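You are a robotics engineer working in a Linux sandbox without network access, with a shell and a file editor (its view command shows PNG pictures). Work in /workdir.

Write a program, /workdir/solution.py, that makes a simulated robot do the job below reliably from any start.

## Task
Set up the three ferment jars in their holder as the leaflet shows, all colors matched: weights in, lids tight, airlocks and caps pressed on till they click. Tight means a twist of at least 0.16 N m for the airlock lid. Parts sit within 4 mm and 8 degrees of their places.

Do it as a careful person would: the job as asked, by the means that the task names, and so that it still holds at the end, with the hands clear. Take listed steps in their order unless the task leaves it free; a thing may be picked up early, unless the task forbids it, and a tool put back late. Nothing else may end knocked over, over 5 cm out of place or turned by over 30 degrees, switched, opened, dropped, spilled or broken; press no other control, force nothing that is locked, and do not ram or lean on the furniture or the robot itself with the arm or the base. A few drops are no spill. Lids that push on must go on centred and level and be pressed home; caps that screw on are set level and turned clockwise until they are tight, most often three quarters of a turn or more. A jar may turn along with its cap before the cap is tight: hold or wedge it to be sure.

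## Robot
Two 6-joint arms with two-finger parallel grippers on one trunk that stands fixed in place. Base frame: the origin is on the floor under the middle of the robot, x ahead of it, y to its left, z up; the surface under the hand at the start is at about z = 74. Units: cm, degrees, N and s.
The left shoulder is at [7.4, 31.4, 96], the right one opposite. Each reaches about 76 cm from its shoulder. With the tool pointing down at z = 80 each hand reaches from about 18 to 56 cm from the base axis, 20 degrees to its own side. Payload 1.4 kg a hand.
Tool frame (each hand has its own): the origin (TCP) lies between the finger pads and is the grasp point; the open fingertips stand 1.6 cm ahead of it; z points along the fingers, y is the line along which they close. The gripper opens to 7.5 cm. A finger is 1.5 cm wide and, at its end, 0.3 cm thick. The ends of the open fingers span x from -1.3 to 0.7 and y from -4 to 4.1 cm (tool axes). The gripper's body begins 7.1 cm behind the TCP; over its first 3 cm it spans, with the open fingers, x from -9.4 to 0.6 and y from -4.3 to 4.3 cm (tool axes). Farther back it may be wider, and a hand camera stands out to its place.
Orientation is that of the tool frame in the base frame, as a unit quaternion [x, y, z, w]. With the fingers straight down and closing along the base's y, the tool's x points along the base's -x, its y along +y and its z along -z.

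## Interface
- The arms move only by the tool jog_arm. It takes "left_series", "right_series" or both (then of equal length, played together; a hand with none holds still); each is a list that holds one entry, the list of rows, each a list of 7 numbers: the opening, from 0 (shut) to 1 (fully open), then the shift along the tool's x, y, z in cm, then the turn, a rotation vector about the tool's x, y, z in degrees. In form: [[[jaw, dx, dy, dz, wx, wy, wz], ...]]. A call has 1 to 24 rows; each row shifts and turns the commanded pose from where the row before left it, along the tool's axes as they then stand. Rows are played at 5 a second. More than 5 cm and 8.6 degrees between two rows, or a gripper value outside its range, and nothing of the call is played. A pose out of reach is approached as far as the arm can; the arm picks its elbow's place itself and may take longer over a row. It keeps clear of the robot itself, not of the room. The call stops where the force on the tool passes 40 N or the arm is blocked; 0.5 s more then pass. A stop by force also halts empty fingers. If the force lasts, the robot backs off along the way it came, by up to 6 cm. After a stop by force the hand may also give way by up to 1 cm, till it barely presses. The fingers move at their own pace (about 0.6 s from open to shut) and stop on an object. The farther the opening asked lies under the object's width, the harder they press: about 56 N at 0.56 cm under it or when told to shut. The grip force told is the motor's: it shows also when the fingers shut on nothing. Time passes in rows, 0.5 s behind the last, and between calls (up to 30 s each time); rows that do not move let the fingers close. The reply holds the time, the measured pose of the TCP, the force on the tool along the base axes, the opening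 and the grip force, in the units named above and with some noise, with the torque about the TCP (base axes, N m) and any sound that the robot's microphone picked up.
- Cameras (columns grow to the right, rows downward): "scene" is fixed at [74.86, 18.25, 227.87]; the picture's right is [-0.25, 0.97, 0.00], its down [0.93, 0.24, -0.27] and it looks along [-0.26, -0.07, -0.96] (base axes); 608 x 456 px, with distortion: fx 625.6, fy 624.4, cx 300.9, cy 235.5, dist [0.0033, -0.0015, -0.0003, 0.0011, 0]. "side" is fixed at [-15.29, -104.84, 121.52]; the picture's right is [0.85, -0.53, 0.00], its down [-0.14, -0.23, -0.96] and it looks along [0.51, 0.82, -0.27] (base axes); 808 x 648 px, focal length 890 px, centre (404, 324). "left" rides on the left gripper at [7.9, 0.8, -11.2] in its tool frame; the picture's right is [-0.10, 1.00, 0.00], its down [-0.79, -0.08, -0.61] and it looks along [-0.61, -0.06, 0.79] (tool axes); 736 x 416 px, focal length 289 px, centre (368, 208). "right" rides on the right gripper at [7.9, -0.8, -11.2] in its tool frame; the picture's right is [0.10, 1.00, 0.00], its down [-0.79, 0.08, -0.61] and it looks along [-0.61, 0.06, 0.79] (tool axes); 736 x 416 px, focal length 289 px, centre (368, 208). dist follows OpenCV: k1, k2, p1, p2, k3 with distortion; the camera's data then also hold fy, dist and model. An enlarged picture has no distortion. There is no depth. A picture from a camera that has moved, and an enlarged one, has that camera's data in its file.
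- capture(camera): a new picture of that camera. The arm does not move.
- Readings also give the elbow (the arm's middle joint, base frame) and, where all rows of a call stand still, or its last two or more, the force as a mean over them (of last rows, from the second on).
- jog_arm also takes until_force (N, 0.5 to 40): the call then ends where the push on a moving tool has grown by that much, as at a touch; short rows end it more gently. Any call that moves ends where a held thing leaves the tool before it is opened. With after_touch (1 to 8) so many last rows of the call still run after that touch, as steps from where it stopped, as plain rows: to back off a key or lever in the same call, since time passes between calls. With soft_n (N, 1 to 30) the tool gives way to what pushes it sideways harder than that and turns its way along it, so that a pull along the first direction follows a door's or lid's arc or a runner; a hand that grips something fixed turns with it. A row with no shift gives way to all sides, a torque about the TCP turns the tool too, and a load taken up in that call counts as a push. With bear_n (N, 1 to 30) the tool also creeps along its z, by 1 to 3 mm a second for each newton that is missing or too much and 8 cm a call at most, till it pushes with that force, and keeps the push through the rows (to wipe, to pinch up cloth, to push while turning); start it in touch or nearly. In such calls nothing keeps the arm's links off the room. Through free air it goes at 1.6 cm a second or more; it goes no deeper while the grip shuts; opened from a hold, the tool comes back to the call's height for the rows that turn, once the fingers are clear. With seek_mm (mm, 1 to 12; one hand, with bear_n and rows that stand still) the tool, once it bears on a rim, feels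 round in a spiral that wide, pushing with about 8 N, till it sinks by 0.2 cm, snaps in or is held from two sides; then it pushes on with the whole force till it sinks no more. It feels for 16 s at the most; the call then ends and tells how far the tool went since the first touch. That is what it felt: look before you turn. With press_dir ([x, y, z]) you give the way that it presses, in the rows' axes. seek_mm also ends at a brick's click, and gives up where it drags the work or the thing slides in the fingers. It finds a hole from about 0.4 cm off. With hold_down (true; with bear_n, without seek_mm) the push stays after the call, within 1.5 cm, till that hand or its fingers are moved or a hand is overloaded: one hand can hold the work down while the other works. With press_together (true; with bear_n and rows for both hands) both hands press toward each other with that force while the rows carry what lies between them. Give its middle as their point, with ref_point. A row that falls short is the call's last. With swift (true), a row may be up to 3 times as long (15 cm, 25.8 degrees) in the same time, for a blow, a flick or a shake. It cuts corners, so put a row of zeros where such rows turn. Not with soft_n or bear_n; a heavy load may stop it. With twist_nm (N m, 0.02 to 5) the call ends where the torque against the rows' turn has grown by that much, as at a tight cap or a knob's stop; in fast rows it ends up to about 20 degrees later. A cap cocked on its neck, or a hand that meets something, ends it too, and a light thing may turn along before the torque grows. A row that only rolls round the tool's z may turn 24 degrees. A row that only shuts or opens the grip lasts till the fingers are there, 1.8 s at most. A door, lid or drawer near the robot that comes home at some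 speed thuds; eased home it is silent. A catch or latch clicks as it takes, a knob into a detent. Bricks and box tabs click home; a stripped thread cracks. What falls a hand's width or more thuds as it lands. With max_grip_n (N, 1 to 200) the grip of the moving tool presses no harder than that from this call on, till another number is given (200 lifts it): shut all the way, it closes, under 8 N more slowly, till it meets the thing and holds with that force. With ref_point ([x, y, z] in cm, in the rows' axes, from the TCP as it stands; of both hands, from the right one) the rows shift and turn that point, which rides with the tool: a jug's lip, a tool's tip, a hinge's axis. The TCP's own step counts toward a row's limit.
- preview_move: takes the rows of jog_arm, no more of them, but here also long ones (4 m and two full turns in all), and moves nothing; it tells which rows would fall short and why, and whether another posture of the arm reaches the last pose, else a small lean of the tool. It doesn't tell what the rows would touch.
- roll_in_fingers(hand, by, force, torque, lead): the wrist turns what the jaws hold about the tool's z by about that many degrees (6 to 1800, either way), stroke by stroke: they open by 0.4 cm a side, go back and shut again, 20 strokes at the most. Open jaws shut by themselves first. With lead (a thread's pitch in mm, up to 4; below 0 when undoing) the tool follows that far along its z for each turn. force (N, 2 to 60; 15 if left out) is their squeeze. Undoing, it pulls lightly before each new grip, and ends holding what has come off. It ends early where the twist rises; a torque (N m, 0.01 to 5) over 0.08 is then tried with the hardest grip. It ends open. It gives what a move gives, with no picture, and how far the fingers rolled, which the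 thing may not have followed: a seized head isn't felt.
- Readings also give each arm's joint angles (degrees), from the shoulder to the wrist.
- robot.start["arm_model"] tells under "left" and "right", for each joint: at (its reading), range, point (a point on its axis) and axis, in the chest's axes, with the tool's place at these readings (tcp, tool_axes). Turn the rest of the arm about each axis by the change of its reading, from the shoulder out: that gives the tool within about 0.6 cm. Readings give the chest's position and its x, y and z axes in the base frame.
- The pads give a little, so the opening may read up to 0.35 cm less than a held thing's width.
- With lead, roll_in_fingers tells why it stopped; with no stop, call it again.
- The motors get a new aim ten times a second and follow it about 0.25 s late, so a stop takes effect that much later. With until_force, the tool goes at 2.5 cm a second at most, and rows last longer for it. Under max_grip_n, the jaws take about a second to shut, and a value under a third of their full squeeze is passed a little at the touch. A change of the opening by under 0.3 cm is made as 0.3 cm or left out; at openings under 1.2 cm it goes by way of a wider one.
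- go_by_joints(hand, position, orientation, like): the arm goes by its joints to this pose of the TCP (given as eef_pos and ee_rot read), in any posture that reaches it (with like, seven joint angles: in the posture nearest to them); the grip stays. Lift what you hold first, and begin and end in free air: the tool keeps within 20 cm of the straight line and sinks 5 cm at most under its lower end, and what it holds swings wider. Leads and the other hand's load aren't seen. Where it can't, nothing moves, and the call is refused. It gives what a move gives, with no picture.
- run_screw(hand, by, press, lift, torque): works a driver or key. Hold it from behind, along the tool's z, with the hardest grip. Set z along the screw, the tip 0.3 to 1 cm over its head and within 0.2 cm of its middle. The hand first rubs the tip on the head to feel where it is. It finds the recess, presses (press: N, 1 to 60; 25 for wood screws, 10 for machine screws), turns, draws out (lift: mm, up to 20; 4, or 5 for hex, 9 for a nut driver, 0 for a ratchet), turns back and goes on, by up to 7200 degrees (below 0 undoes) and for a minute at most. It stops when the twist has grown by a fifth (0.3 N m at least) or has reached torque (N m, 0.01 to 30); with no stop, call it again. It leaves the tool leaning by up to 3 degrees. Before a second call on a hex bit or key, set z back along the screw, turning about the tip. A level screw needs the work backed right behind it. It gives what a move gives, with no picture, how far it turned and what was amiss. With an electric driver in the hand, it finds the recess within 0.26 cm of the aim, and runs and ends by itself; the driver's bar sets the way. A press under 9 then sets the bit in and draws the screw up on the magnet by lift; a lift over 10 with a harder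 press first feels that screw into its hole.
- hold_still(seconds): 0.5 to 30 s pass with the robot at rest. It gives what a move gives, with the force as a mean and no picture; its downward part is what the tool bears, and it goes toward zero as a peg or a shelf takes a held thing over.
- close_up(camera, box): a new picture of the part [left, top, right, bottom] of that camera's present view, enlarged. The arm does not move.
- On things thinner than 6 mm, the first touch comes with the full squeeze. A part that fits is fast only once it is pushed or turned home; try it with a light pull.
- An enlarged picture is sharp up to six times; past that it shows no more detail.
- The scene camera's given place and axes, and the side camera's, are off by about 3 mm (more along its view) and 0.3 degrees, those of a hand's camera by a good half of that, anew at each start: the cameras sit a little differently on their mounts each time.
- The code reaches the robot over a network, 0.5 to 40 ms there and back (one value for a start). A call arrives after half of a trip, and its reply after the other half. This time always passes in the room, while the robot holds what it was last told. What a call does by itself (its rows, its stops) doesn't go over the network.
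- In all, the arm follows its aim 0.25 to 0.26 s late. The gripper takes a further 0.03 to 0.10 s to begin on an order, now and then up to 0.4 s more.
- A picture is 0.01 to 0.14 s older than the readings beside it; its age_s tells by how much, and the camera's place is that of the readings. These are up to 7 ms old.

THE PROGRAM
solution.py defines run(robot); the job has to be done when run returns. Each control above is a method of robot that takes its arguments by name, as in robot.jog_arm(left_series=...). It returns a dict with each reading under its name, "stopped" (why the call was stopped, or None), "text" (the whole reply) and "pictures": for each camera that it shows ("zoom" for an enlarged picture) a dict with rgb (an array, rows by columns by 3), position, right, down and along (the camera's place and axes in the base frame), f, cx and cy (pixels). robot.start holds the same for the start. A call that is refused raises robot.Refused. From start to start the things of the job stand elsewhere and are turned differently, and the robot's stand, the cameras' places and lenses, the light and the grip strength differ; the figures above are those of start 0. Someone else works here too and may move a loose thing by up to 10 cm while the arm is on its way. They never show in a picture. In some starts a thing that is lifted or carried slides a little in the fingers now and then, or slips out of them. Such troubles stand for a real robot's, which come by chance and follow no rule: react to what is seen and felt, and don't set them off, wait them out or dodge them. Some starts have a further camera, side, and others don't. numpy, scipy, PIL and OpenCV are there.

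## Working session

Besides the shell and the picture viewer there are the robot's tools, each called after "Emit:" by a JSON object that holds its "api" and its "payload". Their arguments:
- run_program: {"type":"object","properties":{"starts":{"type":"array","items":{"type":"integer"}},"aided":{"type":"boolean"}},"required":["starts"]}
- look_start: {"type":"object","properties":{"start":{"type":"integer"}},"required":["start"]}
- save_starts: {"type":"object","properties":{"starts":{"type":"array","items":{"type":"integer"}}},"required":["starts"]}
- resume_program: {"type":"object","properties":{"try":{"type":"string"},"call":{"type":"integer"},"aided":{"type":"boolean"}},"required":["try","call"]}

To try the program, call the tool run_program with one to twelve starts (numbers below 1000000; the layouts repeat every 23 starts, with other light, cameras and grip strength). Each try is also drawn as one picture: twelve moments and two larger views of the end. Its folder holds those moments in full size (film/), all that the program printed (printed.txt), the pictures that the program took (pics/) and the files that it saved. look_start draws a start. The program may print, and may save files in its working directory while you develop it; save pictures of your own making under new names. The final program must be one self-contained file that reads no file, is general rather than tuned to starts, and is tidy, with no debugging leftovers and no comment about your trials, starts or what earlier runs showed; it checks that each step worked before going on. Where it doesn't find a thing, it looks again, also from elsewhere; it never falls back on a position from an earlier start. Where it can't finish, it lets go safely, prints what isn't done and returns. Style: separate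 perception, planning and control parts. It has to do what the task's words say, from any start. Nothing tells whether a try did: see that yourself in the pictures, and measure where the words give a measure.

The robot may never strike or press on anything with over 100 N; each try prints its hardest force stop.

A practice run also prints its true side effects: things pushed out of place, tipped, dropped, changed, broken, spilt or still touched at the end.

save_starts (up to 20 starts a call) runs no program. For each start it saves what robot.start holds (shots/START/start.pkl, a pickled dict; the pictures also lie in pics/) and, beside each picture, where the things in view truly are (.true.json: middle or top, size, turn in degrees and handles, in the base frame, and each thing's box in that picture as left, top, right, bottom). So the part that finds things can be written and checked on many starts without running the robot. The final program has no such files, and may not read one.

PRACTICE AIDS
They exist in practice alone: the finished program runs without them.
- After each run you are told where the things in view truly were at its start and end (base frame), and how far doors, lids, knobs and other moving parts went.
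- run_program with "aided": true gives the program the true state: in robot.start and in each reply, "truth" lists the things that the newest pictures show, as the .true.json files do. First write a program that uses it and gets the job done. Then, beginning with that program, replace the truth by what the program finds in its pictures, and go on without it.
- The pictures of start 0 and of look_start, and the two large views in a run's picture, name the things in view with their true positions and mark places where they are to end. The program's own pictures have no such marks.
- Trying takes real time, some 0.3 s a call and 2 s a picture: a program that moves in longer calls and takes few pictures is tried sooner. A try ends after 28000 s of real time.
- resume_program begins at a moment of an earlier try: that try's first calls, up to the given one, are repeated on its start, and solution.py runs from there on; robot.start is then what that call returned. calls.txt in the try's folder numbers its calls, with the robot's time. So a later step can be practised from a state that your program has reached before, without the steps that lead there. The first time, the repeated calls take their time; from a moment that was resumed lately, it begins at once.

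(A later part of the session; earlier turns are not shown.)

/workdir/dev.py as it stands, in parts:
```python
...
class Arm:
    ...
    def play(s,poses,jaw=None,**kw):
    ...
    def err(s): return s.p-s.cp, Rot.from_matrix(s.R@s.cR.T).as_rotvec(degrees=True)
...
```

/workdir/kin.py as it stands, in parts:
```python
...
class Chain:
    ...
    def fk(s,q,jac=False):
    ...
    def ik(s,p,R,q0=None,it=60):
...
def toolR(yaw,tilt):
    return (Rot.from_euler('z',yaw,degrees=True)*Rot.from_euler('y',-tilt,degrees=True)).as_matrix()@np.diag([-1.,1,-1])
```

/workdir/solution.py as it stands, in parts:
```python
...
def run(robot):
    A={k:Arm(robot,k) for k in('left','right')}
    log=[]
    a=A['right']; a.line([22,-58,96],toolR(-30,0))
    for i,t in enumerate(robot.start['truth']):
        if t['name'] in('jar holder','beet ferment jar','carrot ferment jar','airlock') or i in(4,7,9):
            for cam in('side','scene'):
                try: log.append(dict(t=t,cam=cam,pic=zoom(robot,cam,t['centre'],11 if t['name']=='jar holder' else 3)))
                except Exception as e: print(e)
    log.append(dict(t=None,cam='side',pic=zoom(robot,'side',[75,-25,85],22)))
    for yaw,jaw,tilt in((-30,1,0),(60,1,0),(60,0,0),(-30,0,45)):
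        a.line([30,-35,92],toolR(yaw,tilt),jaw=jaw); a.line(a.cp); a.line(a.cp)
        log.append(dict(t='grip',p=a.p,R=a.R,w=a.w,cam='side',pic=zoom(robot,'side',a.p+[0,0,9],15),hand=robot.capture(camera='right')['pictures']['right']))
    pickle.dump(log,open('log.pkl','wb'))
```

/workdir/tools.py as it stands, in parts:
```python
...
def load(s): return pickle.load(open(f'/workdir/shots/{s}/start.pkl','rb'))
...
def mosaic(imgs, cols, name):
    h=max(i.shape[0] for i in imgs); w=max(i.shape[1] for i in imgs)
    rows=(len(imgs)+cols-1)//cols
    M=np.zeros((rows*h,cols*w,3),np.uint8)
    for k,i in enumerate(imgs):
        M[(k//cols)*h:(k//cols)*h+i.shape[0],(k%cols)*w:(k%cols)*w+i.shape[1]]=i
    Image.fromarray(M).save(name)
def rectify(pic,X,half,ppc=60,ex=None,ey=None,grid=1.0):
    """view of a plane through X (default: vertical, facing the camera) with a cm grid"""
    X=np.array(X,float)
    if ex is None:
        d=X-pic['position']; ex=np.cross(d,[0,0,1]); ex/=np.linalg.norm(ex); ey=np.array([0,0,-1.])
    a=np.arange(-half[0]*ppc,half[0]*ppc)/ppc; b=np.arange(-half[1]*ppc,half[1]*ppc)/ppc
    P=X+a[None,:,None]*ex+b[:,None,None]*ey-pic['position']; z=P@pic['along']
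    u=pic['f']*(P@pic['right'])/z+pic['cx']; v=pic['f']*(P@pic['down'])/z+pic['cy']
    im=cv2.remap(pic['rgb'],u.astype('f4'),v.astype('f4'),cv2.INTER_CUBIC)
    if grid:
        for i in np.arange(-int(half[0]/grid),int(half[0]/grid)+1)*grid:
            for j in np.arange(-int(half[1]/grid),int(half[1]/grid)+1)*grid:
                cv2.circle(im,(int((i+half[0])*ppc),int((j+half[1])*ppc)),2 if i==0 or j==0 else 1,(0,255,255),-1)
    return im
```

View /workdir/tmp/a.png

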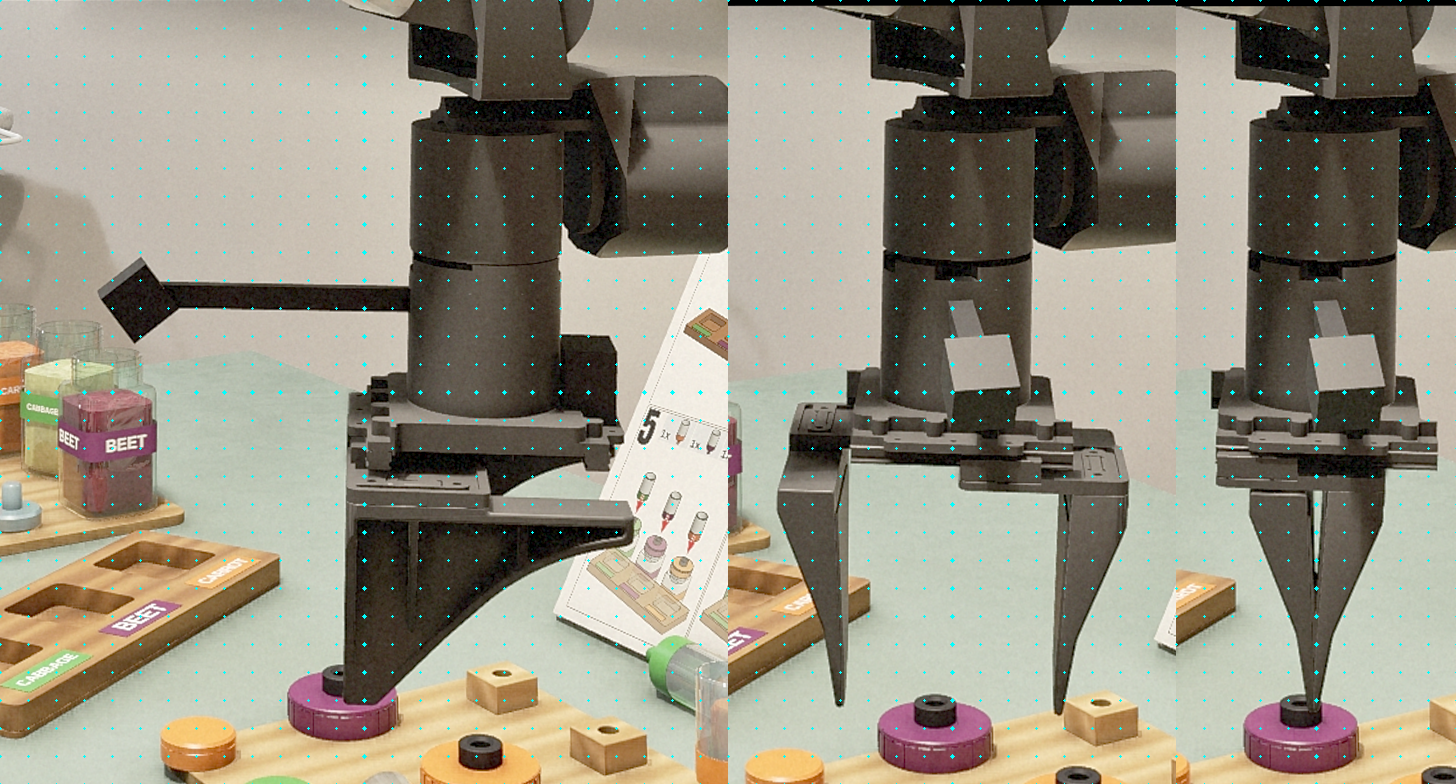

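View /workdir/tmp/b.png

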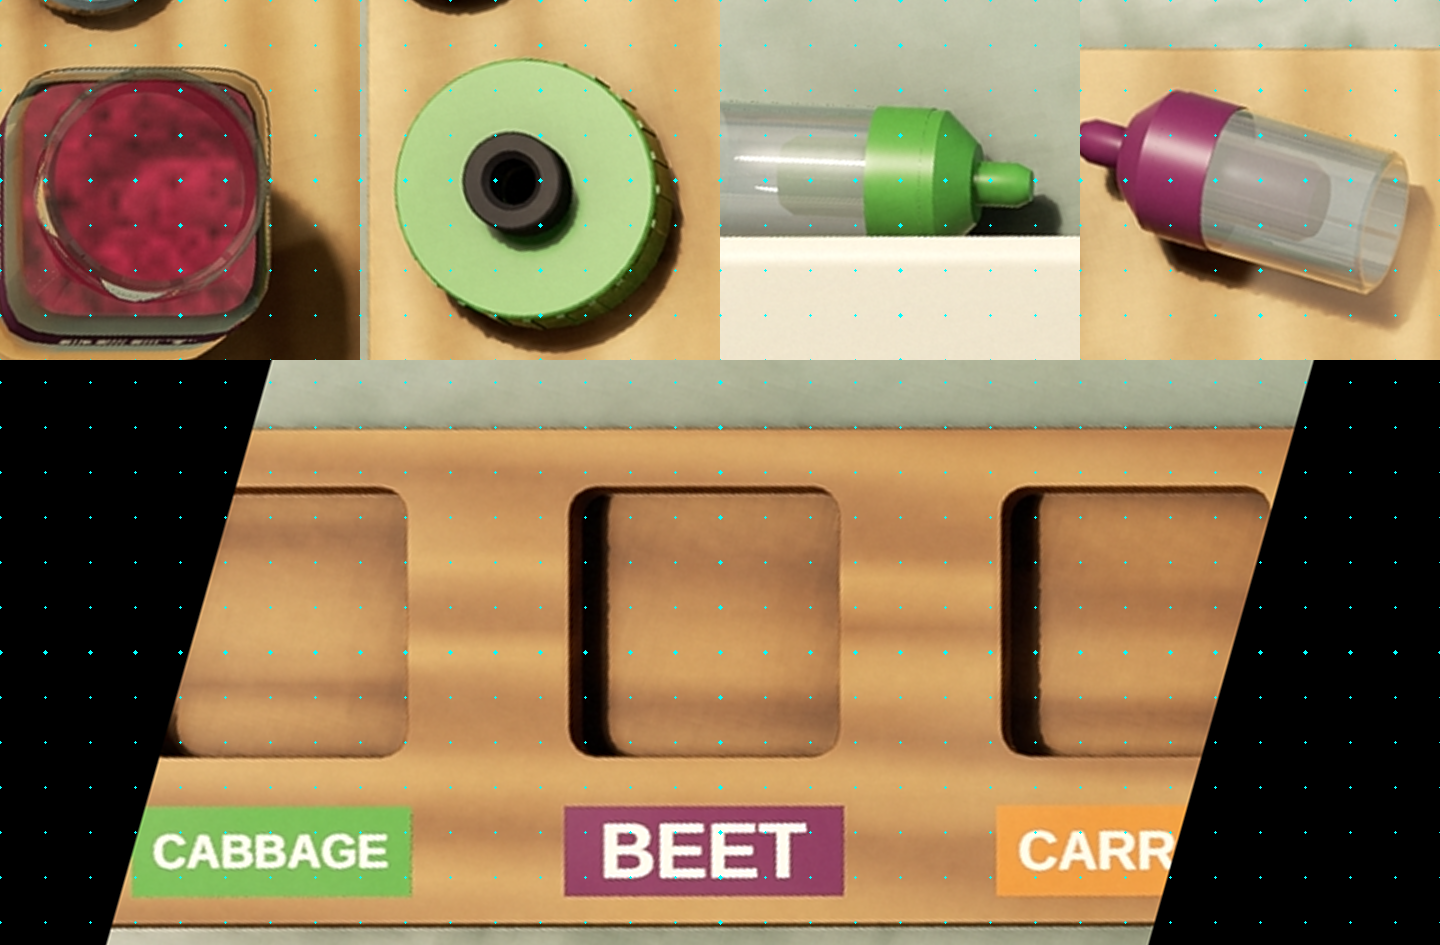

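```bash
mkdir -p /workdir/src; cd /workdir; cat > src/a_head.py <<'EOF'
"""Sets up three ferment jars in their holder: jars, weights, lids, airlocks, caps.

Lengths are in cm and forces in N. A pose is a 4x4 matrix, in the base frame unless named otherwise.
"""
import itertools

import cv2
import numpy as np
from scipy.optimize import least_squares
from scipy.spatial import ConvexHull
from scipy.spatial.transform import Rotation

UP = np.array([0.0, 0.0, 1.0])
DEG = np.pi / 180


# ======================================================================================
# Geometry
# ======================================================================================

def unit(v):
    v = np.asarray(v, float)
    return v / (np.linalg.norm(v, axis=-1, keepdims=True) + 1e-12)


def rot(vector):
    return cv2.Rodrigues(np.asarray(vector, float))[0]


def rotvec(matrix):
    return Rotation.from_matrix(matrix[:3, :3]).as_rotvec()


def pose(position=(0, 0, 0), rotation=None):
    T = np.eye(4)
    T[:3, 3] = position
    if rotation is not None:
        T[:3, :3] = rotation
    return T


def inv(T):
    return pose(-T[:3, :3].T @ T[:3, 3], T[:3, :3].T)


def apply(T, points):
    return np.asarray(points, float) @ T[:3, :3].T + T[:3, 3]


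def shifted(T, shift):
    return pose(T[:3, 3] + shift, T[:3, :3])


def turned(T, vector, about):
    """T turned by a rotation vector about a point."""
    R = rot(vector)
    return pose(about + R @ (T[:3, 3] - about), R @ T[:3, :3])


def difference(A, B):
    """Shift and rotation vector that lead from pose B to pose A."""
    return np.r_[A[:3, 3] - B[:3, 3], rotvec(A[:3, :3] @ B[:3, :3].T)]


def stepped(T, step):
    return pose(T[:3, 3] + step[:3], rot(step[3:]) @ T[:3, :3])


def turn_between(a, b):
    """The shortest rotation vector that takes direction a to direction b."""
    axis = np.cross(unit(a), unit(b))
    return unit(axis) * np.arctan2(np.linalg.norm(axis), unit(a) @ unit(b))


def angle_between(a, b):
    return np.arccos(np.clip(unit(a) @ unit(b), -1, 1))


def wrap(angle, period=2 * np.pi):
    return (angle + period / 2) % period - period / 2


def heading(v):
    return np.arctan2(v[1], v[0])


def level(angle):
    return np.array([np.cos(angle), np.sin(angle), 0.0])
EOF
cat > src/b_shapes.py <<'EOF'


# ======================================================================================
# Shapes of the parts and of the gripper
# ======================================================================================

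def section(z, half, corner, normals):
    """Points of a rounded square (a circle if corner == half) that face these directions."""
    n = np.c_[np.cos(normals), np.sin(normals)]
    return np.c_[(half - corner) * np.sign(n) + corner * n, np.full(len(n), z)]


def outline(z, half, corner=None, count=48):
    angles = (np.arange(count) + 0.5) * 2 * np.pi / count
    return section(z, half, half if corner is None else corner, angles)


def rectangle(z, half_x, half_y, corner):
    points = outline(z, half_y, corner, 16)
    points[:, 0] += np.sign(points[:, 0]) * (half_x - half_y)
    return points


def box(low, high):
    return np.array(list(itertools.product(*zip(low, high))), float)


class Convex:
    """The convex hull of some points."""

    def __init__(self, points):
        self.points = np.asarray(points, float)
        planes = np.unique(ConvexHull(self.points).equations.round(5), axis=0)
        self.normals, self.offsets = planes[:, :3], planes[:, 3]
        self.centre = self.points.mean(0)
        self.radius = np.linalg.norm(self.points - self.centre, axis=1).max()

    def distance(self, points):
        """A lower bound of the distance from the hull, negative inside."""
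        return (points @ self.normals.T + self.offsets).max(-1)

    def hides(self, eye, points, margin):
        """Which points have the hull, grown by margin, between themselves and the eye."""
        start = eye @ self.normals.T + self.offsets - margin
        slope = (points - eye) @ self.normals.T
        t = -start / np.where(np.abs(slope) < 1e-9, 1e-9, slope)
        enter = np.where(slope < 0, t, 0).max(1)
        leave = np.where(slope >= 0, t, 1).min(1)
        return enter < np.minimum(leave, 1)


class Shape:
    """A rigid body: the edges that a camera can see on it, and the room that it takes up."""

    def __init__(self):
        self.curves = []      # (closed polyline, weight)
        self.walls = []       # (lower section, upper section, weight): they show as silhouettes
        self.opaque = []
        self.hulls = []

    def curve(self, points, weight=1.0):
        self.curves.append((np.asarray(points, float), weight))

    def solid(self, points, opaque=True):
        self.hulls.append(Convex(points))
        if opaque:
            self.opaque.append(self.hulls[-1])

    def loft(self, sections, weight=1.0, opaque=True):
        """Adds a convex stack of sections, each (z, half width[, corner radius])."""
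        sections = [(s[0], s[1], s[-1]) for s in sections]
        for s in sections:
            self.curve(outline(*s), weight)
        self.walls += [(a, b, weight) for a, b in zip(sections, sections[1:])]
        self.solid(np.vstack([outline(*s, count=24) for s in sections]), opaque)

    def edges(self, eye, spacing):
        """Points, tangents and weights along the edges as seen from eye, in the shape's frame."""
        lines = [(np.vstack([points, points[:1]]), weight) for points, weight in self.curves]
        angles = (np.arange(360) + 0.5) * DEG
        for a, b, weight in self.walls:
            low, high = section(*a, angles), section(*b, angles)
            tangent = np.c_[-np.sin(angles), np.cos(angles), np.zeros(360)]
            facing = (np.cross(tangent, high - low) * (eye - low)).sum(1) > 0
            lines += [(np.array([low[i], high[i]]), weight) for i in np.flatnonzero(facing != np.roll(facing, 1))]
        points, tangents, weights = [], [], []
        for line, weight in lines:
            steps = np.diff(line, axis=0)
            along = np.r_[0, np.cumsum(np.linalg.norm(steps, axis=1))]
            count = max(1, int(along[-1] / spacing))
            at = (np.arange(count) + 0.5) * along[-1] / count
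            index = np.searchsorted(along, at) - 1
            tangents.append(unit(steps[index]))
            points.append(line[index] + tangents[-1] * (at - along[index])[:, None])
            weights.append(np.full(count, weight))
        points, tangents, weights = np.vstack(points), np.vstack(tangents), np.concatenate(weights)
        seen = ~self.hides(eye, points, -0.02)
        return points[seen], tangents[seen], weights[seen]

    def hides(self, eye, points, margin):
        hidden = np.zeros(len(points), bool)
        for hull in self.opaque:
            hidden |= hull.hides(eye, points, margin)
        return hidden


HOLDER_SIZE = (29.0, 11.0, 1.8)
POCKET_PITCH, POCKET_OFFSET, POCKET_FLOOR, POCKET_HALF = 9.6, 1.2, 0.4, 3.0
LABEL_OFFSET = -3.9


def holder_shape(floor=POCKET_FLOOR, half=POCKET_HALF, pitch=POCKET_PITCH, off=POCKET_OFFSET, corner=0.7, lab=LABEL_OFFSET, lx=3.1, ly=1.0, oc=0.8):
    shape = Shape()
    x, y, top = HOLDER_SIZE[0] / 2, HOLDER_SIZE[1] / 2, HOLDER_SIZE[2]
    shape.curve(rectangle(top, x, y, oc))
    shape.curve(rectangle(0, x, y, oc), 0.3)
    for k in (-1, 0, 1):
        shape.curve(outline(top, half, corner) + (k * pitch, off, 0))
        shape.curve(outline(floor, half, corner) + (k * pitch, off, 0), 0.3)
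        shape.curve(rectangle(top, lx, ly, 0.01) + (k * pitch, lab, 0), 1.5)
    shape.solid(box((-x + 0.3, -y, 0), (x - 0.3, off - half, top)))
    shape.solid(box((-x + 0.3, off + half, 0), (x - 0.3, y, top)))
    for left, right in ((-x, -pitch - half), (-pitch + half, -half), (half, pitch - half), (pitch + half, x)):
        shape.solid(box((left, -y + 0.3, 0), (right, y - 0.3, top)))
    return shape


def lid_shape(r=2.88, h=1.7, g=1.1, top=2.6, ch=0.1, hole=0.65):
    shape = Shape()
    shape.loft([(0, r), (h - ch, r), (h, r - ch)])
    shape.loft([(h, g), (top, g)])
    shape.curve(outline(top, hole), 0.5)
    return shape


def cap_shape(r=1.95, h=1.35, ch=0.15):
    shape = Shape()
    shape.loft([(0, r), (h - ch, r), (h, r - ch)])
    return shape


def weight_shape(r=2.1, h=1.1, ch=0.2, k=0.65, top=2.9, kc=0.12):
    shape = Shape()
    shape.loft([(0, r - ch), (ch, r), (h - ch, r), (h, r - ch)])
    shape.loft([(h, k), (top - kc, k), (top, k - kc)])
    return shape


def airlock_shape(tip=0.33, taper=0.5, stem=0.5, sl=1.4, sh=0.85, cone=2.3, base=3.7, r=1.6, rt=1.58):
    shape = Shape()
    shape.loft([(0, tip), (taper, stem), (sl, stem)])
    shape.loft([(sl, sh), (cone, r), (base, r)])
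    shape.loft([(base, rt), (7.0, rt)], 0.5, opaque=False)
    return shape


def jar_shape(half=2.9, corner=0.9, b0=4.0, b1=6.0, c0=0.5, c1=7.0, ch=2.62, cc=0.65, sh=8.5, neck=2.55, n0=8.8, inner=2.3):
    shape = Shape()
    shape.loft([(b0, half + 0.02, corner), (b1, half + 0.02, corner)], 1.5)
    shape.loft([(c0, ch, cc), (c1, ch, cc)], 0.7)
    shape.loft([(0.2, half, corner), (sh, half, corner)], 0.3, opaque=False)
    shape.loft([(n0, neck), (10.8, neck)], 0.4, opaque=False)
    shape.curve(outline(10.8, inner), 0.4)
    return shape


def gripper_shape(width):
    """The hand in its tool frame, with the fingers that far apart."""
    shape = Shape()
    tip = [(0.7, 1.6, 0.3), (-0.9, 1.6, 0.3), (0.7, -2.0, 0.9), (-4.5, -2.0, 0.9)]
    root = [(0.7, -2.0, 0.9), (-4.5, -2.0, 0.9), (-9.6, -4.4, 1.6), (-9.6, -5.6, 2.3), (0.7, -5.6, 2.3), (0.7, -6.6, 2.3)]
    for side in (-1, 1):
        for piece in (tip, root):
            shape.solid([(x, side * (width / 2 + t), z) for x, z, thick in piece for t in (0, thick)])
    shape.solid(box((-9.4, -4.3, -9.0), (0.7, 4.3, -5.8)))
    shape.solid(box((-9.0, -2.9, -20.0), (-1.5, 2.9, -9.0)))
    return shape
EOF
cat > src/c_vision.py <<'EOF'


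# ======================================================================================
# Perception: pictures and the fit of a shape to their edges
# ======================================================================================

class View:
    """A picture with its camera. blockers lists (shape, pose) of what may hide things in it."""

    def __init__(self, picture, camera=None, blockers=()):
        self.rgb = picture['rgb']
        self.size = self.rgb.shape[1::-1]
        self.focal = np.array([picture['f'], picture.get('fy', picture['f'])], float)
        self.centre = np.array([picture['cx'], picture['cy']], float) - 0.5
        if camera is None:
            u, _, vt = np.linalg.svd(np.column_stack([picture[k] for k in ('right', 'down', 'along')]))
            camera = pose(picture['position'], u @ vt)
        self.camera = camera
        self.blockers = list(blockers)
        self._features = {}

    @property
    def eye(self):
        return self.camera[:3, 3]

    def depth(self, points):
        return (points - self.eye) @ self.camera[:3, 2]

    def project(self, points):
        local = (np.asarray(points, float) - self.eye) @ self.camera[:3, :3]
        return local[..., :2] / np.maximum(local[..., 2:], 0.1) * self.focal + self.centre

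    def rays(self, pixels):
        flat = (np.asarray(pixels, float) - self.centre) / self.focal
        return unit(np.concatenate([flat, np.ones_like(flat[..., :1])], -1) @ self.camera[:3, :3].T)

    def on_plane(self, pixels, z):
        rays = self.rays(pixels)
        return self.eye + rays * (z - self.eye[2]) / np.minimum(rays[..., 2:], -1e-3)

    def scale(self, point):
        """Pixels per cm at that point."""
        return self.focal[0] / max(self.depth(point), 1.0)

    def shows(self, points, border=2, margin=0.15):
        pixels = self.project(points)
        seen = ((pixels > border) & (pixels < np.array(self.size) - 1 - border)).all(-1) & (self.depth(points) > 2)
        for shape, T in self.blockers:
            back = inv(T)
            seen &= ~shape.hides(apply(back, self.eye), apply(back, points), margin)
        return seen

    def features(self, blur):
        """Brightness and two colour ratios, all logarithmic, so that shade changes only the first."""
        blur = round(blur, 1)
        if blur not in self._features:
            r, g, b = np.log(cv2.GaussianBlur(self.rgb.astype(np.float32), (0, 0), blur) + 18).transpose(2, 0, 1)
            self._features[blur] = np.dstack([(r + g + b) / 3 * 0.6, (r - g) * 1.6, (g - b) * 1.2])
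        return self._features[blur]


def sample(image, pixels):
    pixels = pixels.astype(np.float32)
    return cv2.remap(image, pixels[..., 0], pixels[..., 1], cv2.INTER_LINEAR, borderMode=cv2.BORDER_REPLICATE)


def seen_edges(view, shape, T, spacing):
    """The visible edge points of a shape, with their pixels, normals in the picture and weights."""
    points, tangents, weights = shape.edges(apply(inv(T), view.eye), spacing)
    points, tangents = apply(T, points), tangents @ T[:3, :3].T
    seen = view.shows(points)
    points, tangents, weights = points[seen], tangents[seen], weights[seen]
    pixels = view.project(points)
    run = view.project(points + 0.01 * tangents) - pixels
    length = np.linalg.norm(run, axis=1) * 100 * view.depth(points) / view.focal[0]
    return points, pixels, unit(run) @ [[0, 1], [-1, 0]], weights * np.minimum(length, 1)


def edge_profiles(view, pixels, normals, reach, step):
    """How much of an edge there is along each normal, within reach steps of the pixel."""
    offsets = np.arange(-reach - 1, reach + 2) * step
    image = view.features(max(0.7, 0.7 * step))
    line = pixels[:, None] + offsets[None, :, None] * normals[:, None]
    aside = (normals @ [[0, 1], [-1, 0]])[:, None] * 1.5 * step
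    values = sum(sample(image, line + k * aside) for k in (-1, 0, 1)) / 3
    return offsets[1:-1], np.linalg.norm(values[:, 2:] - values[:, :-2], axis=-1)


def edge_peaks(offsets, strength):
    """The local maxima of the profiles: their exact offsets and a saturating measure of their height."""
    before, here, after = strength[:, :-2], strength[:, 1:-1], strength[:, 2:]
    peak = (here >= before) & (here > after)
    shift = 0.5 * (before - after) / np.minimum(before - 2 * here + after, -1e-6)
    at = offsets[1:-1] + np.where(peak, shift, 0) * (offsets[1] - offsets[0])
    return at, peak * here ** 2 / (here ** 2 + 0.08 ** 2)


def pixel_jacobian(view, points, normals, centre):
    """How far each point moves along its normal for a small shift and turn about centre."""
    R = view.camera[:3, :3]
    local = (points - view.eye) @ R
    n = normals * view.focal / local[:, 2:]
    direction = np.c_[n, -(n * local[:, :2]).sum(1) / local[:, 2]] @ R.T
    return np.c_[direction, np.cross(points - centre, direction)]


def spread(shift, turn, axes=None):
    """The information matrix of a pose known to these standard deviations (cm, degrees) along axes."""
    axes = np.eye(3) if axes is None else axes
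    frame = np.kron(np.eye(2), axes)
    deviation = np.r_[np.broadcast_to(shift, 3), np.broadcast_to(turn, 3) * DEG]
    return frame @ np.diag(deviation ** -2.0) @ frame.T


class Fit:
    """A fitted pose, what the picture alone tells of it, and how much of the outline was found."""

    def __init__(self, T, information, score, length):
        self.T, self.information, self.score, self.length = T, information, score, length


def fit_pose(view, shape, start, information, mean=None, slack=0.3, spacing=0.2, levels=None):
    """Moves the shape from start, by about slack cm at the most, till its edges lie on the picture's."""
    T, mean = start, start if mean is None else mean
    scale = view.scale(T[:3, 3])
    finest = max(0.8, 0.015 * scale)
    count = levels or int(np.clip(np.log(slack * scale / finest) / np.log(1.6), 1, 8)) + 1
    measured, score, length = np.zeros((6, 6)), 0.0, 0.0
    for width in np.geomspace(max(slack * scale, finest), finest, count):
        points, pixels, normals, weights = seen_edges(view, shape, T, spacing)
        if len(points) < 8:
            return Fit(T, np.zeros((6, 6)), 0.0, 0.0)
        step = max(finest * 0.8, width / 3)
        at, height = edge_peaks(*edge_profiles(view, pixels, normals, int(3 * width / step) + 2, step))
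        local = apply(inv(T), points)
        noise = max(width, 0.03 * scale) ** 2 * max(1.0, 1.0 / spacing)
        for _ in range(4):
            points = apply(T, local)
            gaps = at - ((view.project(points) - pixels) * normals).sum(1)[:, None]
            match = height * np.exp(-0.5 * (gaps / width) ** 2)
            total = match.sum(1)
            gap = (match * gaps).sum(1) / (total + 1e-9)
            trust = weights * total / (total + 0.15)
            J = pixel_jacobian(view, points, normals, T[:3, 3])
            measured = (J.T * trust) @ J / noise
            pull = J.T @ (trust * gap) / noise + information @ difference(mean, T)
            T = stepped(T, np.linalg.solve(measured + information, pull))
        score = weights @ match.max(1) / weights.sum()
        length = weights.sum() * spacing
    return Fit(T, measured, score, length)


def edge_search(view, shape, T, reach, spacing=0.3):
    """Slides the shape's outline over the picture by up to reach cm; gives the best pose and its score."""
    points, pixels, normals, weights = seen_edges(view, shape, T, spacing)
    if len(points) < 8:
        return T, 0.0
    scale = view.scale(T[:3, 3])
    step = max(1.0, 0.1 * scale)
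    grid = np.arange(-int(reach * scale / step), int(reach * scale / step) + 1) * step
    shifts = np.stack(np.meshgrid(grid, grid), -1).reshape(-1, 2)
    image = view.features(0.8 * step)
    score = np.zeros(len(shifts))
    for chunk in np.array_split(np.arange(len(shifts)), len(shifts) // 2000 + 1):
        at = pixels[:, None] + shifts[None, chunk]
        across = normals[:, None] * step
        change = ((sample(image, at + across) - sample(image, at - across)) ** 2).sum(-1)
        score[chunk] = weights @ (change / (change + 0.15 ** 2)) / weights.sum()
    centre = points.mean(0)
    moved = view.eye + view.rays(view.project(centre) + shifts[score.argmax()]) * np.linalg.norm(centre - view.eye)
    return shifted(T, moved - centre), score.max()
EOF
cat > build.sh <<'EOF'
cd /workdir; cat src/*.py > lib.py
EOF
sh build.sh
cat >> tools.py <<'EOF'
def draw(view,bodies,img=None,col=(0,255,255),k=1,spacing=0.15):
    import lib
    if img is None: img=cv2.resize(view.rgb,None,fx=k,fy=k,interpolation=cv2.INTER_CUBIC)
    for sh,T in bodies:
        _,px,_,w=lib.seen_edges(view,sh,T,spacing)
        for p in px:
            x,y=np.round((p+.5)*k-.5).astype(int)
            if 0<=y<img.shape[0] and 0<=x<img.shape[1]: img[y,x]=col
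    return img
def tpose(t):
    import lib
    R=lib.rot([0,0,np.radians(t['yaw'])]); return lib.pose(np.array(t['centre'])-[0,0,t['size'][2]/2],R)
EOF
cat > exp_err.py <<'EOF'
from tools import *
from lib import *
import sys
np.set_printoptions(precision=2,suppress=True,linewidth=170)
SH={'jar holder':holder_shape(),'airlock lid':lid_shape(),'airlock cap':cap_shape()}
class Group:
    def __init__(s,b): s.b=b
    def edges(s,eye,sp):
        o=[[],[],[]]
        for sh,T in s.b:
            p,t,w=sh.edges(apply(inv(T),eye),sp); o[0].append(apply(T,p)); o[1].append(t@T[:3,:3].T); o[2].append(w)
        return np.vstack(o[0]),np.vstack(o[1]),np.concatenate(o[2])
out=[];ims=[]
for run in sys.argv[1:]:
  L=pickle.load(open(f'runs/{run}/log.pkl','rb')); prev={}
  for l in L:
    tool=pose(l['p'],l['R']); v=View(l['pic'],blockers=[(gripper_shape(7.5),tool)])
    B=[(SH[t['name']],tpose(t)) for t in l['truth'] if t['name'] in SH and t['tilt']==0]
    C=pose(v.eye+v.camera[:3,2]*15); G=Group([(s,inv(C)@T) for s,T in B])
    best=None
    for roll in (-4,0,4):
        T,sc=edge_search(v,G,turned(C,v.camera[:3,2]*roll*DEG,v.eye),3,0.6)
        T=turned(turned(C,v.camera[:3,2]*roll*DEG,v.eye),turn_between(C[:3,3]-v.eye,T[:3,3]-v.eye),v.eye)
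        f=fit_pose(v,G,T,spread(2,6),C,slack=0.6,spacing=0.4); f=fit_pose(v,G,f.T,spread(2,6),C,slack=0.2,spacing=0.3)
        if best is None or f.score>best.score: best=f
    true=C@inv(best.T)@tool; d=difference(true,tool); loc=tool[:3,:3].T
    print(run[-2:],l['side'][0],l['q'].round(),'sc %.2f'%best.score,'world',d[:3],d[3:]/DEG,'tool',loc@d[:3],loc@d[3:]/DEG)
    out.append(dict(run=run,side=l['side'],q=l['q'],tool=tool,true=true,score=best.score,cmd=pose(l['cp'],l['cR'])))
    ims.append(draw(v,[(G,best.T)]))
pickle.dump(out,open('tmp/err.pkl','wb'))
mosaic([ims[i] for i in(1,2,8,12)],2,'tmp/a.png')
EOF
time python3 exp_err.py 006_start20 006_start3
```

```text
20 r [ 4. 27. 84. 69. 90.  5.] sc 0.67 world [ 0.06  0.03 -0.29] [-0.91  0.92  0.29] tool [-0.06  0.03  0.29] [ 0.91  0.92 -0.28]
20 r [  5.  19. 111.  31.  91.   5.] sc 0.65 world [ 0.07 -0.15 -0.41] [-0.89  1.23 -0.13] tool [ 0.07 -0.15  0.41] [ 0.89  1.23 -0.17]
20 r [  5.  14. 125.   2.  93.   4.] sc 0.64 world [ 0.19 -0.09 -0.6 ] [-0.71  1.3  -0.29] tool [ 0.23 -0.09  0.58] [ 0.74  1.3  -0.21]
20 r [ -9.  20. 108.  38.  75. -47.] sc 0.62 world [ 0.02  0.36 -0.38] [-0.34  1.22  0.01] tool [-0.1   0.27  0.44] [-0.5   1.15  0.16]
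20 r [ 19.  24. 102.  43. 107.  57.] sc 0.61 world [ 0.12 -0.37 -0.33] [-1.33  1.01  0.31] tool [-0.2  -0.21  0.42] [ 1.46 -0.07 -0.85]
20 r [10. 41. 80. 59. 90. 10.] sc 0.65 world [ 0.16 -0.03 -0.26] [-1.27  0.89  0.33] tool [-0.16 -0.02  0.26] [ 1.26  0.88 -0.34]
20 r [ -2.  20. 110.  51.  90.  77.] sc 0.56 world [-0.08 -0.06 -0.36] [-0.59  1.29  0.58] tool [-0.04 -0.09  0.37] [ 1.38 -0.34 -0.58]
20 r [ 12.  23. 106.  52.  90. -58.] sc 0.56 world [ 0.11 -0.17 -0.27] [-0.99  0.97 -0.05] tool [ 0.12 -0.16  0.27] [-0.56  1.27  0.05]
20 r [ 32.  23.  96.  43.  85. -13.] sc 0.72 world [ 0.25 -0.45 -0.56] [-1.86  0.67  0.18] tool [ 0.33 -0.5   0.47] [ 0.73  1.79 -0.44]
20 r [ 33.  27. 100.  14.  83.  -9.] sc 0.80 world [ 0.41 -0.5  -0.81] [-1.8   0.83 -0.11] tool [ 0.57 -0.64  0.58] [ 0.59  1.86 -0.38]
20 l [33. 37. 69. 74. 90. 13.] sc 0.54 world [-0.06  0.08 -0.47] [-0.55 -0.63 -1.6 ] tool [0.08 0.05 0.47] [ 0.32 -0.78  1.6 ]
20 l [33. 25. 98. 38. 94. 13.] sc 0.52 world [-0.11  0.28 -0.38] [ 0.27 -0.27 -1.63] tool [0.32 0.22 0.29] [ 0.22 -0.16  1.66]
20 l [ 32.  21. 116.   5.  97.   9.] sc 0.53 world [-0.23  0.17 -0.39] [ 0.95 -0.49 -1.86] tool [0.46 0.08 0.13] [ 0.34 -0.12  2.11]
20 l [ 21.  27.  92.  46.  76. -47.] sc 0.55 world [ 0.05  0.07 -0.03] [ 0.54 -0.61 -1.56] tool [0.05 0.07 0.01] [-0.18  0.29  1.73]
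20 l [36. 37. 77. 60. 98. 55.] sc 0.58 world [-0.18  0.12 -0.33] [ 0.07 -0.34 -1.49] tool [0.19 0.18 0.3 ] [ 0.31 -0.34  1.46]
t3 r [ 6. 19. 96. 65. 90.  6.] sc 0.68 world [ 0.09 -0.37  0.11] [-0.09  2.81  0.47] tool [-0.09 -0.37 -0.11] [ 0.09  2.81 -0.46]
t3 r [  6.  11. 120.  29.  92.   6.] sc 0.61 world [-0.08 -0.49 -0.41] [-0.5   2.98  0.55] tool [ 0.21 -0.49  0.36] [ 0.29  2.98 -0.68]
t3 r [  6.   7. 134.   0.  94.   5.] sc 0.57 world [ 0.01 -0.43 -0.78] [-0.89  2.86  0.76] tool [ 0.49 -0.43  0.61] [ 0.23  2.86 -1.17]
t3 r [-10.  13. 118.  36.  75. -48.] sc 0.62 world [ 0.13  0.2  -0.22] [0.51 2.56 0.78] tool [-0.13  0.07  0.29] [-2.17  1.64 -0.04]
t3 r [ 21.  18. 111.  41. 107.  60.] sc 0.58 world [-0.13 -0.94 -0.27] [-0.98  3.06  0.33] tool [-0.38 -0.8   0.43] [ 2.45  1.72 -1.23]
t3 r [11. 34. 93. 53. 90. 11.] sc 0.61 world [ 0.15 -0.46  0.04] [-0.58  2.85  0.56] tool [-0.15 -0.46 -0.04] [ 0.59  2.84 -0.56]
t3 r [ -1.  13. 119.  49.  90.  78.] sc 0.56 world [-0.23  0.02 -0.06] [0.5  3.11 0.49] tool [ 0.06 -0.22  0.06] [ 2.97  1.06 -0.5 ]
t3 r [ 14.  16. 115.  49.  90. -55.] sc 0.55 world [ 0.21 -0.41 -0.28] [-0.4   2.45  0.46] tool [ 0.31 -0.34  0.28] [-2.15  1.24 -0.46]
t3 r [ 43.  10. 113.  38.  89.  -2.] sc 0.37 world [-2.18 -1.58  0.06] [-4.78 -0.19 -0.33] tool [ 2.49  0.42 -0.92] [ 3.43  3.25 -0.83]
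t3 r [ 43.  14. 118.   7.  89.  -2.] sc 0.77 world [ 0.65 -1.22 -1.16] [-2.89  1.99  0.42] tool [ 1.06 -1.31  0.62] [ 0.21  3.45 -0.75]
t3 l [39. 18. 98. 65. 90. 19.] sc 0.76 world [-0.13  0.01 -0.47] [-0.28 -2.36 -0.2 ] tool [ 0.12 -0.03  0.47] [-0.55 -2.31  0.21]
t3 l [ 40.   8. 119.  34.  97.  20.] sc 0.75 world [-0.14  0.12 -0.2 ] [ 0.05 -2.03 -0.  ] tool [0.23 0.06 0.13] [-0.69 -1.89  0.25]
t3 l [ 39.   4. 136.   2. 102.  15.] sc 0.72 world [-0.3   0.08  0.02] [ 0.06 -1.93 -0.16] tool [ 0.23 -0.02 -0.21] [-0.45 -1.78  0.6 ]
t3 l [ 25.   9. 118.  39.  76. -43.] sc 0.73 world [-0.08 -0.04  0.06] [ 0.25 -2.04  0.08] tool [-0.04 -0.09 -0.05] [-1.91 -0.46  0.6 ]
t3 l [ 42.  20. 103.  52.  98.  62.] sc 0.74 world [-0.22  0.13 -0.37] [-0.11 -2.29 -0.19] tool [0.23 0.2  0.33] [ 0.89 -2.12  0.05]
real	1m0.446s
user	1m16.248s
sys	0m3.645s
```

View /workdir/tmp/a.png

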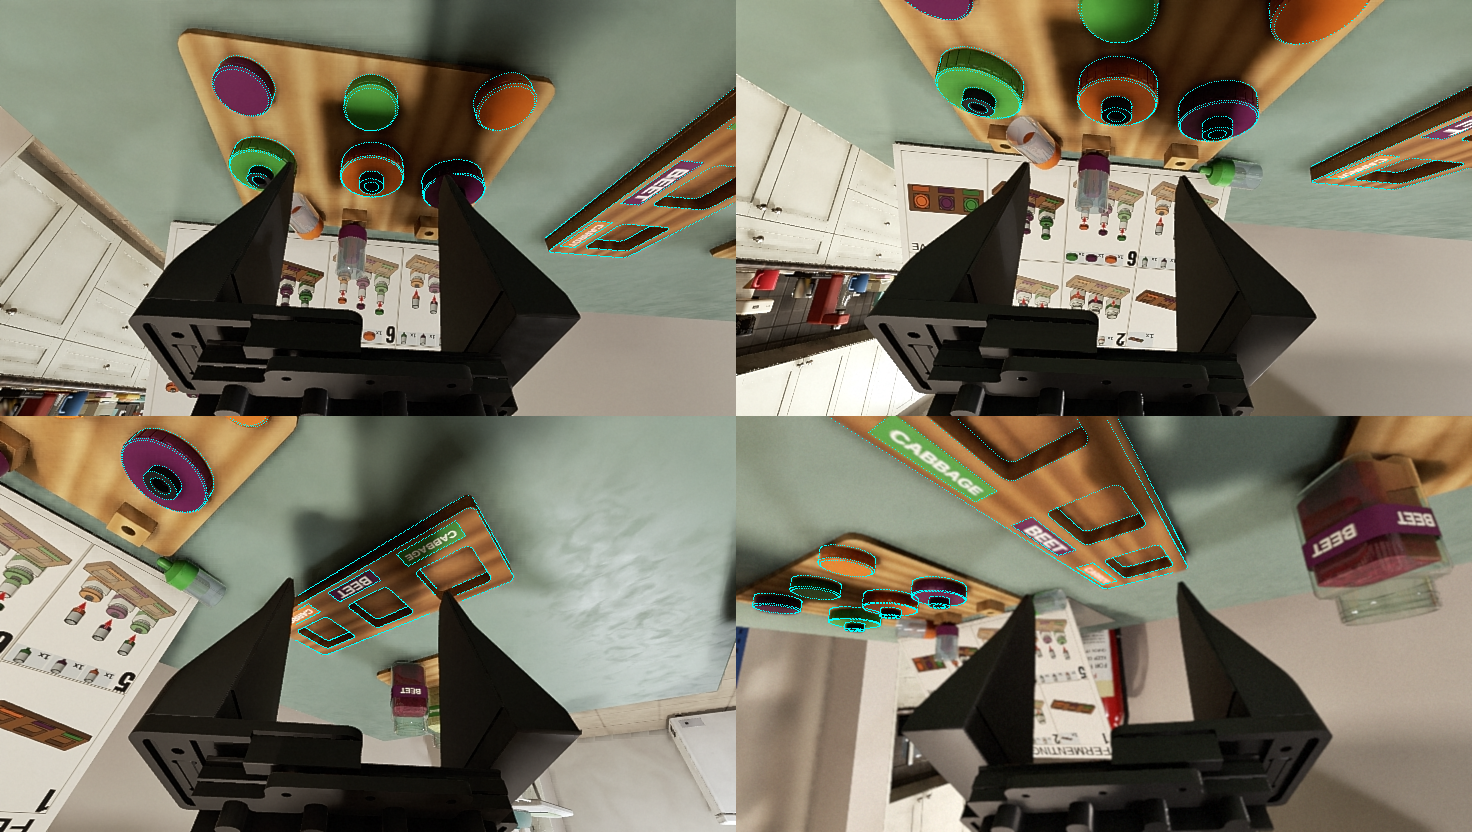

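```bash
cd /workdir; python3 exp_err.py 006_start20 006_start3 006_start22 >/dev/null; cat > exp_err2.py <<'EOF'
from tools import *
from lib import *
from kin import Chain
np.set_printoptions(precision=2,suppress=True,linewidth=170)
O=pickle.load(open('tmp/err.pkl','rb'))
for run in sorted({o['run'] for o in O}):
  for side in('right','left'):
    C=Chain(load(int(run.split('start')[1]))['arm_model'][side]); S=[o for o in O if o['run']==run and o['side']==side and o['score']>0.45]
    A=[];b=[]
    for o in S:
        p,R,J,P=C.fk(np.radians(o['q']),True); d=difference(o['true'],o['tool'])
        cam=R@[7.9,0,-11.2]
        M=np.zeros((6,6)); M[:3,:3]=R; M[3:,3:]=R*DEG; M[:3,3:]=np.cross(R.T*DEG,-cam).T
        W=np.r_[[1/0.05]*3,[1/(0.12*DEG)]*3]
        A.append(np.c_[J*DEG,M]*W[:,None]); b.append(d*W)
    A=np.vstack(A);b=np.concatenate(b); pr=np.diag(1/np.r_[[2.]*6,[.17]*3,[.17]*3])
    x=np.linalg.lstsq(np.vstack([A,pr]),np.r_[b,np.zeros(12)],rcond=None)[0]
    r=(b-A@x).reshape(-1,6)*np.r_[[.05]*3,[.12]*3]
    print(run,side,x,'rms',r.std(0))
    if side=='right' and run.endswith('t3'): print(r)
EOF
python3 exp_err2.py
```

```text
006_start20 right [ 0.04  1.33 -1.15  1.16  0.71 -0.27 -0.05  0.03  0.07  0.1  -0.03 -0.01] rms [0.08 0.26 0.1  0.24 0.15 0.18]
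006_start20 left [ 0.19 -0.29  1.18 -1.2   0.22 -1.55  0.05  0.1   0.    0.26  0.07 -0.01] rms [0.02 0.05 0.16 0.23 0.18 0.24]
006_start22 right [-0.04  1.49 -1.35  1.46  0.91 -2.08 -0.07 -0.13 -0.1   0.13  0.21  0.01] rms [0.1  0.24 0.12 0.32 0.22 0.26]
006_start22 left [ 1.63 -2.41  3.22 -4.23  1.58  0.78  0.29  0.14 -0.28 -0.13  0.13 -0.04] rms [0.05 0.19 0.11 0.58 0.22 0.19]
006_start3 right [-0.73  2.49 -2.3   2.75 -0.5  -1.3  -0.11 -0.1  -0.16  0.23 -0.    0.01] rms [0.09 0.38 0.2  0.17 0.18 0.16]
[[ 0.11  0.14  0.17 -0.07 -0.16 -0.09]
 [-0.01  0.05 -0.11 -0.01  0.01 -0.02]
 [-0.    0.15 -0.16  0.04 -0.11  0.33]
 [ 0.13  0.6   0.06  0.04  0.16  0.26]
 [ 0.08 -0.37  0.08  0.12 -0.27 -0.16]
 [ 0.28  0.15  0.38 -0.28 -0.14  0.  ]
 [ 0.1   0.4   0.01 -0.04 -0.04 -0.06]
 [ 0.09 -0.16 -0.15 -0.11 -0.32 -0.1 ]
 [ 0.22 -0.73 -0.36 -0.44  0.29 -0.  ]]
006_start3 left [ 0.84 -1.45  2.38 -2.48  1.24  0.35  0.    0.09  0.06 -0.12 -0.18 -0.02] rms [0.03 0.05 0.16 0.27 0.1  0.26]
```

```bash
cd /workdir; cat > exp_err2.py <<'EOF'
from tools import *
from lib import *
from kin import Chain
np.set_printoptions(precision=2,suppress=True,linewidth=170)
O=pickle.load(open('tmp/err.pkl','rb'))
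def links(C,q):
    R=np.eye(3); out=[R]
    for i in range(6):
        R=R@rot(C.ax[i]*(q[i]-C.at[i])); out.append(R)
    return out
def feats(C,o,h):
    q=np.radians(o['q']); p,R,J,P=C.fk(q,True); Rs=links(C,q)
    F=[J*DEG*h[0]]
    P=np.vstack([P[:1],P])
    for k,(Rk,Pk) in enumerate(zip(Rs,P)):
        F.append(np.vstack([Rk,0*Rk])*(h[1] if 0<k<6 else h[5] if k==0 else 0.2))
        F.append(np.vstack([np.cross(Rk.T,p-Pk).T,Rk])*DEG*h[2])
    F.append(J*DEG*(q-[0,.4,1.8,.6,1.57,0])*h[3])   # gain
    com=[(P[2]+P[3])/2,(P[3]+P[4])/2,P[4],P[5],P[6]+R[:,2]*4]; m=[1.2,1.0,.4,.4,.9]
    tau=np.array([sum(np.cross(c-P[j+1],[0,0,-mm*.098])@J[3:,j] for i,(c,mm) in enumerate(zip(com,m)) if i+1>=j) for j in range(6)])
    F.append(J*DEG*tau*h[4])
    F.append(np.vstack([np.eye(3)*0,np.eye(3)*0]))
    return np.hstack(F)
D=[]
for run in sorted({o['run'] for o in O}):
  for side in('right','left'):
    C=Chain(load(int(run.split('start')[1]))['arm_model'][side]); D.append((C,[o for o in O if o['run']==run and o['side']==side and o['score']>0.45]))
def nll(lh,show=False):
    h=np.exp(lh); t=0
    for C,S in D:
        A=np.vstack([feats(C,o,h) for o in S]); b=np.concatenate([difference(o['true'],o['tool']) for o in S])
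        K=A@A.T+np.diag(np.tile(np.r_[[h[6]**2]*3,[(h[7]*DEG)**2]*3],len(S)))
        t+=.5*b@np.linalg.solve(K,b)+.5*np.linalg.slogdet(K)[1]
        if show:
            loo=[]
            for i in range(len(S)):
                m=np.arange(len(b))//6!=i; loo.append(b[~m]-K[np.ix_(~m,m)]@np.linalg.solve(K[np.ix_(m,m)],b[m]))
            x=A.T@np.linalg.solve(K,b)
            print('loo',np.sqrt((np.array(loo)**2).mean(0))/np.r_[1,1,1,DEG,DEG,DEG],'off',x[:6]*h[0],'base',x[6:9]*h[5],'gain',x[48:54]*h[3],'grav',x[54:60]*h[4])
    return t
from scipy.optimize import minimize
r=minimize(nll,np.log([2,.4,.2,.3,.2,.4,.05,.15]),method='L-BFGS-B',options=dict(maxiter=15,eps=1e-3)); print(np.exp(r.x)); nll(r.x,True)
EOF
time python3 exp_err2.py
```

```text
[1.07 0.02 0.36 0.19 0.01 0.63 0.08 0.2 ]
loo [0.07 0.11 0.06 0.18 0.12 0.16] off [ 0.26 -0.15  0.95  0.91  0.31  0.07] base [ 0.97  0.12 -0.31] gain [-0.13  0.02 -0.04 -0.14 -0.01 -0.17] grav [ 0.  0.  0.  0.  0. -0.]
loo [0.04 0.09 0.2  0.4  0.19 0.21] off [ 0.21 -0.06  0.07 -0.27 -0.37 -1.03] base [-0.16  0.27 -0.31] gain [ 0.   -0.02  0.14 -0.22 -0.04  0.  ] grav [ 0. -0.  0.  0.  0.  0.]
loo [0.09 0.1  0.05 0.21 0.21 0.15] off [ 0.07  0.12  0.86  0.91  0.34 -1.57] base [ 0.91  0.3  -0.06] gain [-0.02  0.02  0.02 -0.15 -0.02 -0.23] grav [ 0.  0.  0.  0.  0. -0.]
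loo [0.1  0.26 0.14 0.88 0.59 0.24] off [ 1.93 -1.55  1.25 -2.51  0.87  0.84] base [-0.12  0.79 -0.53] gain [ 0.02  0.05  0.16 -0.07 -0.07 -0.06] grav [ 0. -0.  0. -0.  0. -0.]
loo [0.05 0.1  0.13 0.18 0.18 0.13] off [-0.09 -0.06  0.99  1.8  -0.65 -0.38] base [ 1.46 -0.06 -0.03] gain [-0.18 -0.04  0.12 -0.1   0.03  0.03] grav [ 0. -0.  0.  0. -0.  0.]
loo [0.06 0.08 0.15 0.16 0.13 0.2 ] off [ 0.09 -0.19  0.06 -0.97  0.35 -0.14] base [-0.81  0.18 -0.38] gain [-0.   -0.01  0.08 -0.19  0.   -0.04] grav [ 0. -0.  0.  0. -0.  0.]
real	0m17.681s
user	0m19.094s
sys	0m0.148s
```

```bash
cd /workdir; cat > solution.py <<'EOF'
import sys; sys.path.insert(0,'/workdir')
from dev import *
def run(robot):
    log=[]
    a=Arm(robot,'left'); C=a.chain
    def rec(tag,u,pic=False):
        log.append(dict(tag=tag,u=u.copy(),cp=a.cp,cR=a.cR,p=a.p,R=a.R,q=a.q,f=a.f,t=a.t,mf=a.r.get('left_mean force'),pic=robot.capture(camera='left')['pictures']['left'] if pic else None))
    def jcmd(us): a.play([C.fk(u) for u in us])
    step=np.radians([.1,.1,.12,.25,.25,.25])
    a.line([32,20,92],toolR(-20,10),jaw=0)
    for name,P,R in (('near',[36,18,84],toolR(-20,15)),('far',[60,2,86],toolR(-28,42))):
        a.line(P,R); q0,e=C.ik(a.cp,a.cR,np.radians(a.q)); print(e)
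        for k in list(range(0,8))+list(range(8,-8,-1))+list(range(-8,1)):
            u=q0+k*step; jcmd([u]); rec(name,u)
        rng=np.random.default_rng(0)
        for trial in range(6):
            q1=q0+step*rng.uniform(-10,10,6)
            jcmd([q1]); rec(name+'jump',q1)
            jcmd([q1+step*k for k in ((7,-6,5,-4,3,-2,1,0) if trial%2 else (8,8,-6.5,-6.5,5,5,-3.5,-3.5,2,2,0))]); rec(name+'dither',q1)
        Q=np.array([P[0]-(6 if name=='near' else 0),P[1],77.]); a.line(Q+[0,0,6]); a.line(Q,step=1.5)
        for dz in (0,.5,1,1.5,2,2.5,3,3.5,4,2,0):
            a.line(Q-[0,0,dz]); 
            if a.r['stopped']: break
            a.line(a.cp); u,_=C.ik(a.cp,a.cR,np.radians(a.q)); rec(name+'press',u,dz in(0,3.5)); print(dz,a.p,*a.err(),a.f,a.t)
        a.line(Q+[0,0,10])
    pickle.dump(log,open('log.pkl','wb'))
EOF
```

```text
(no output)
```

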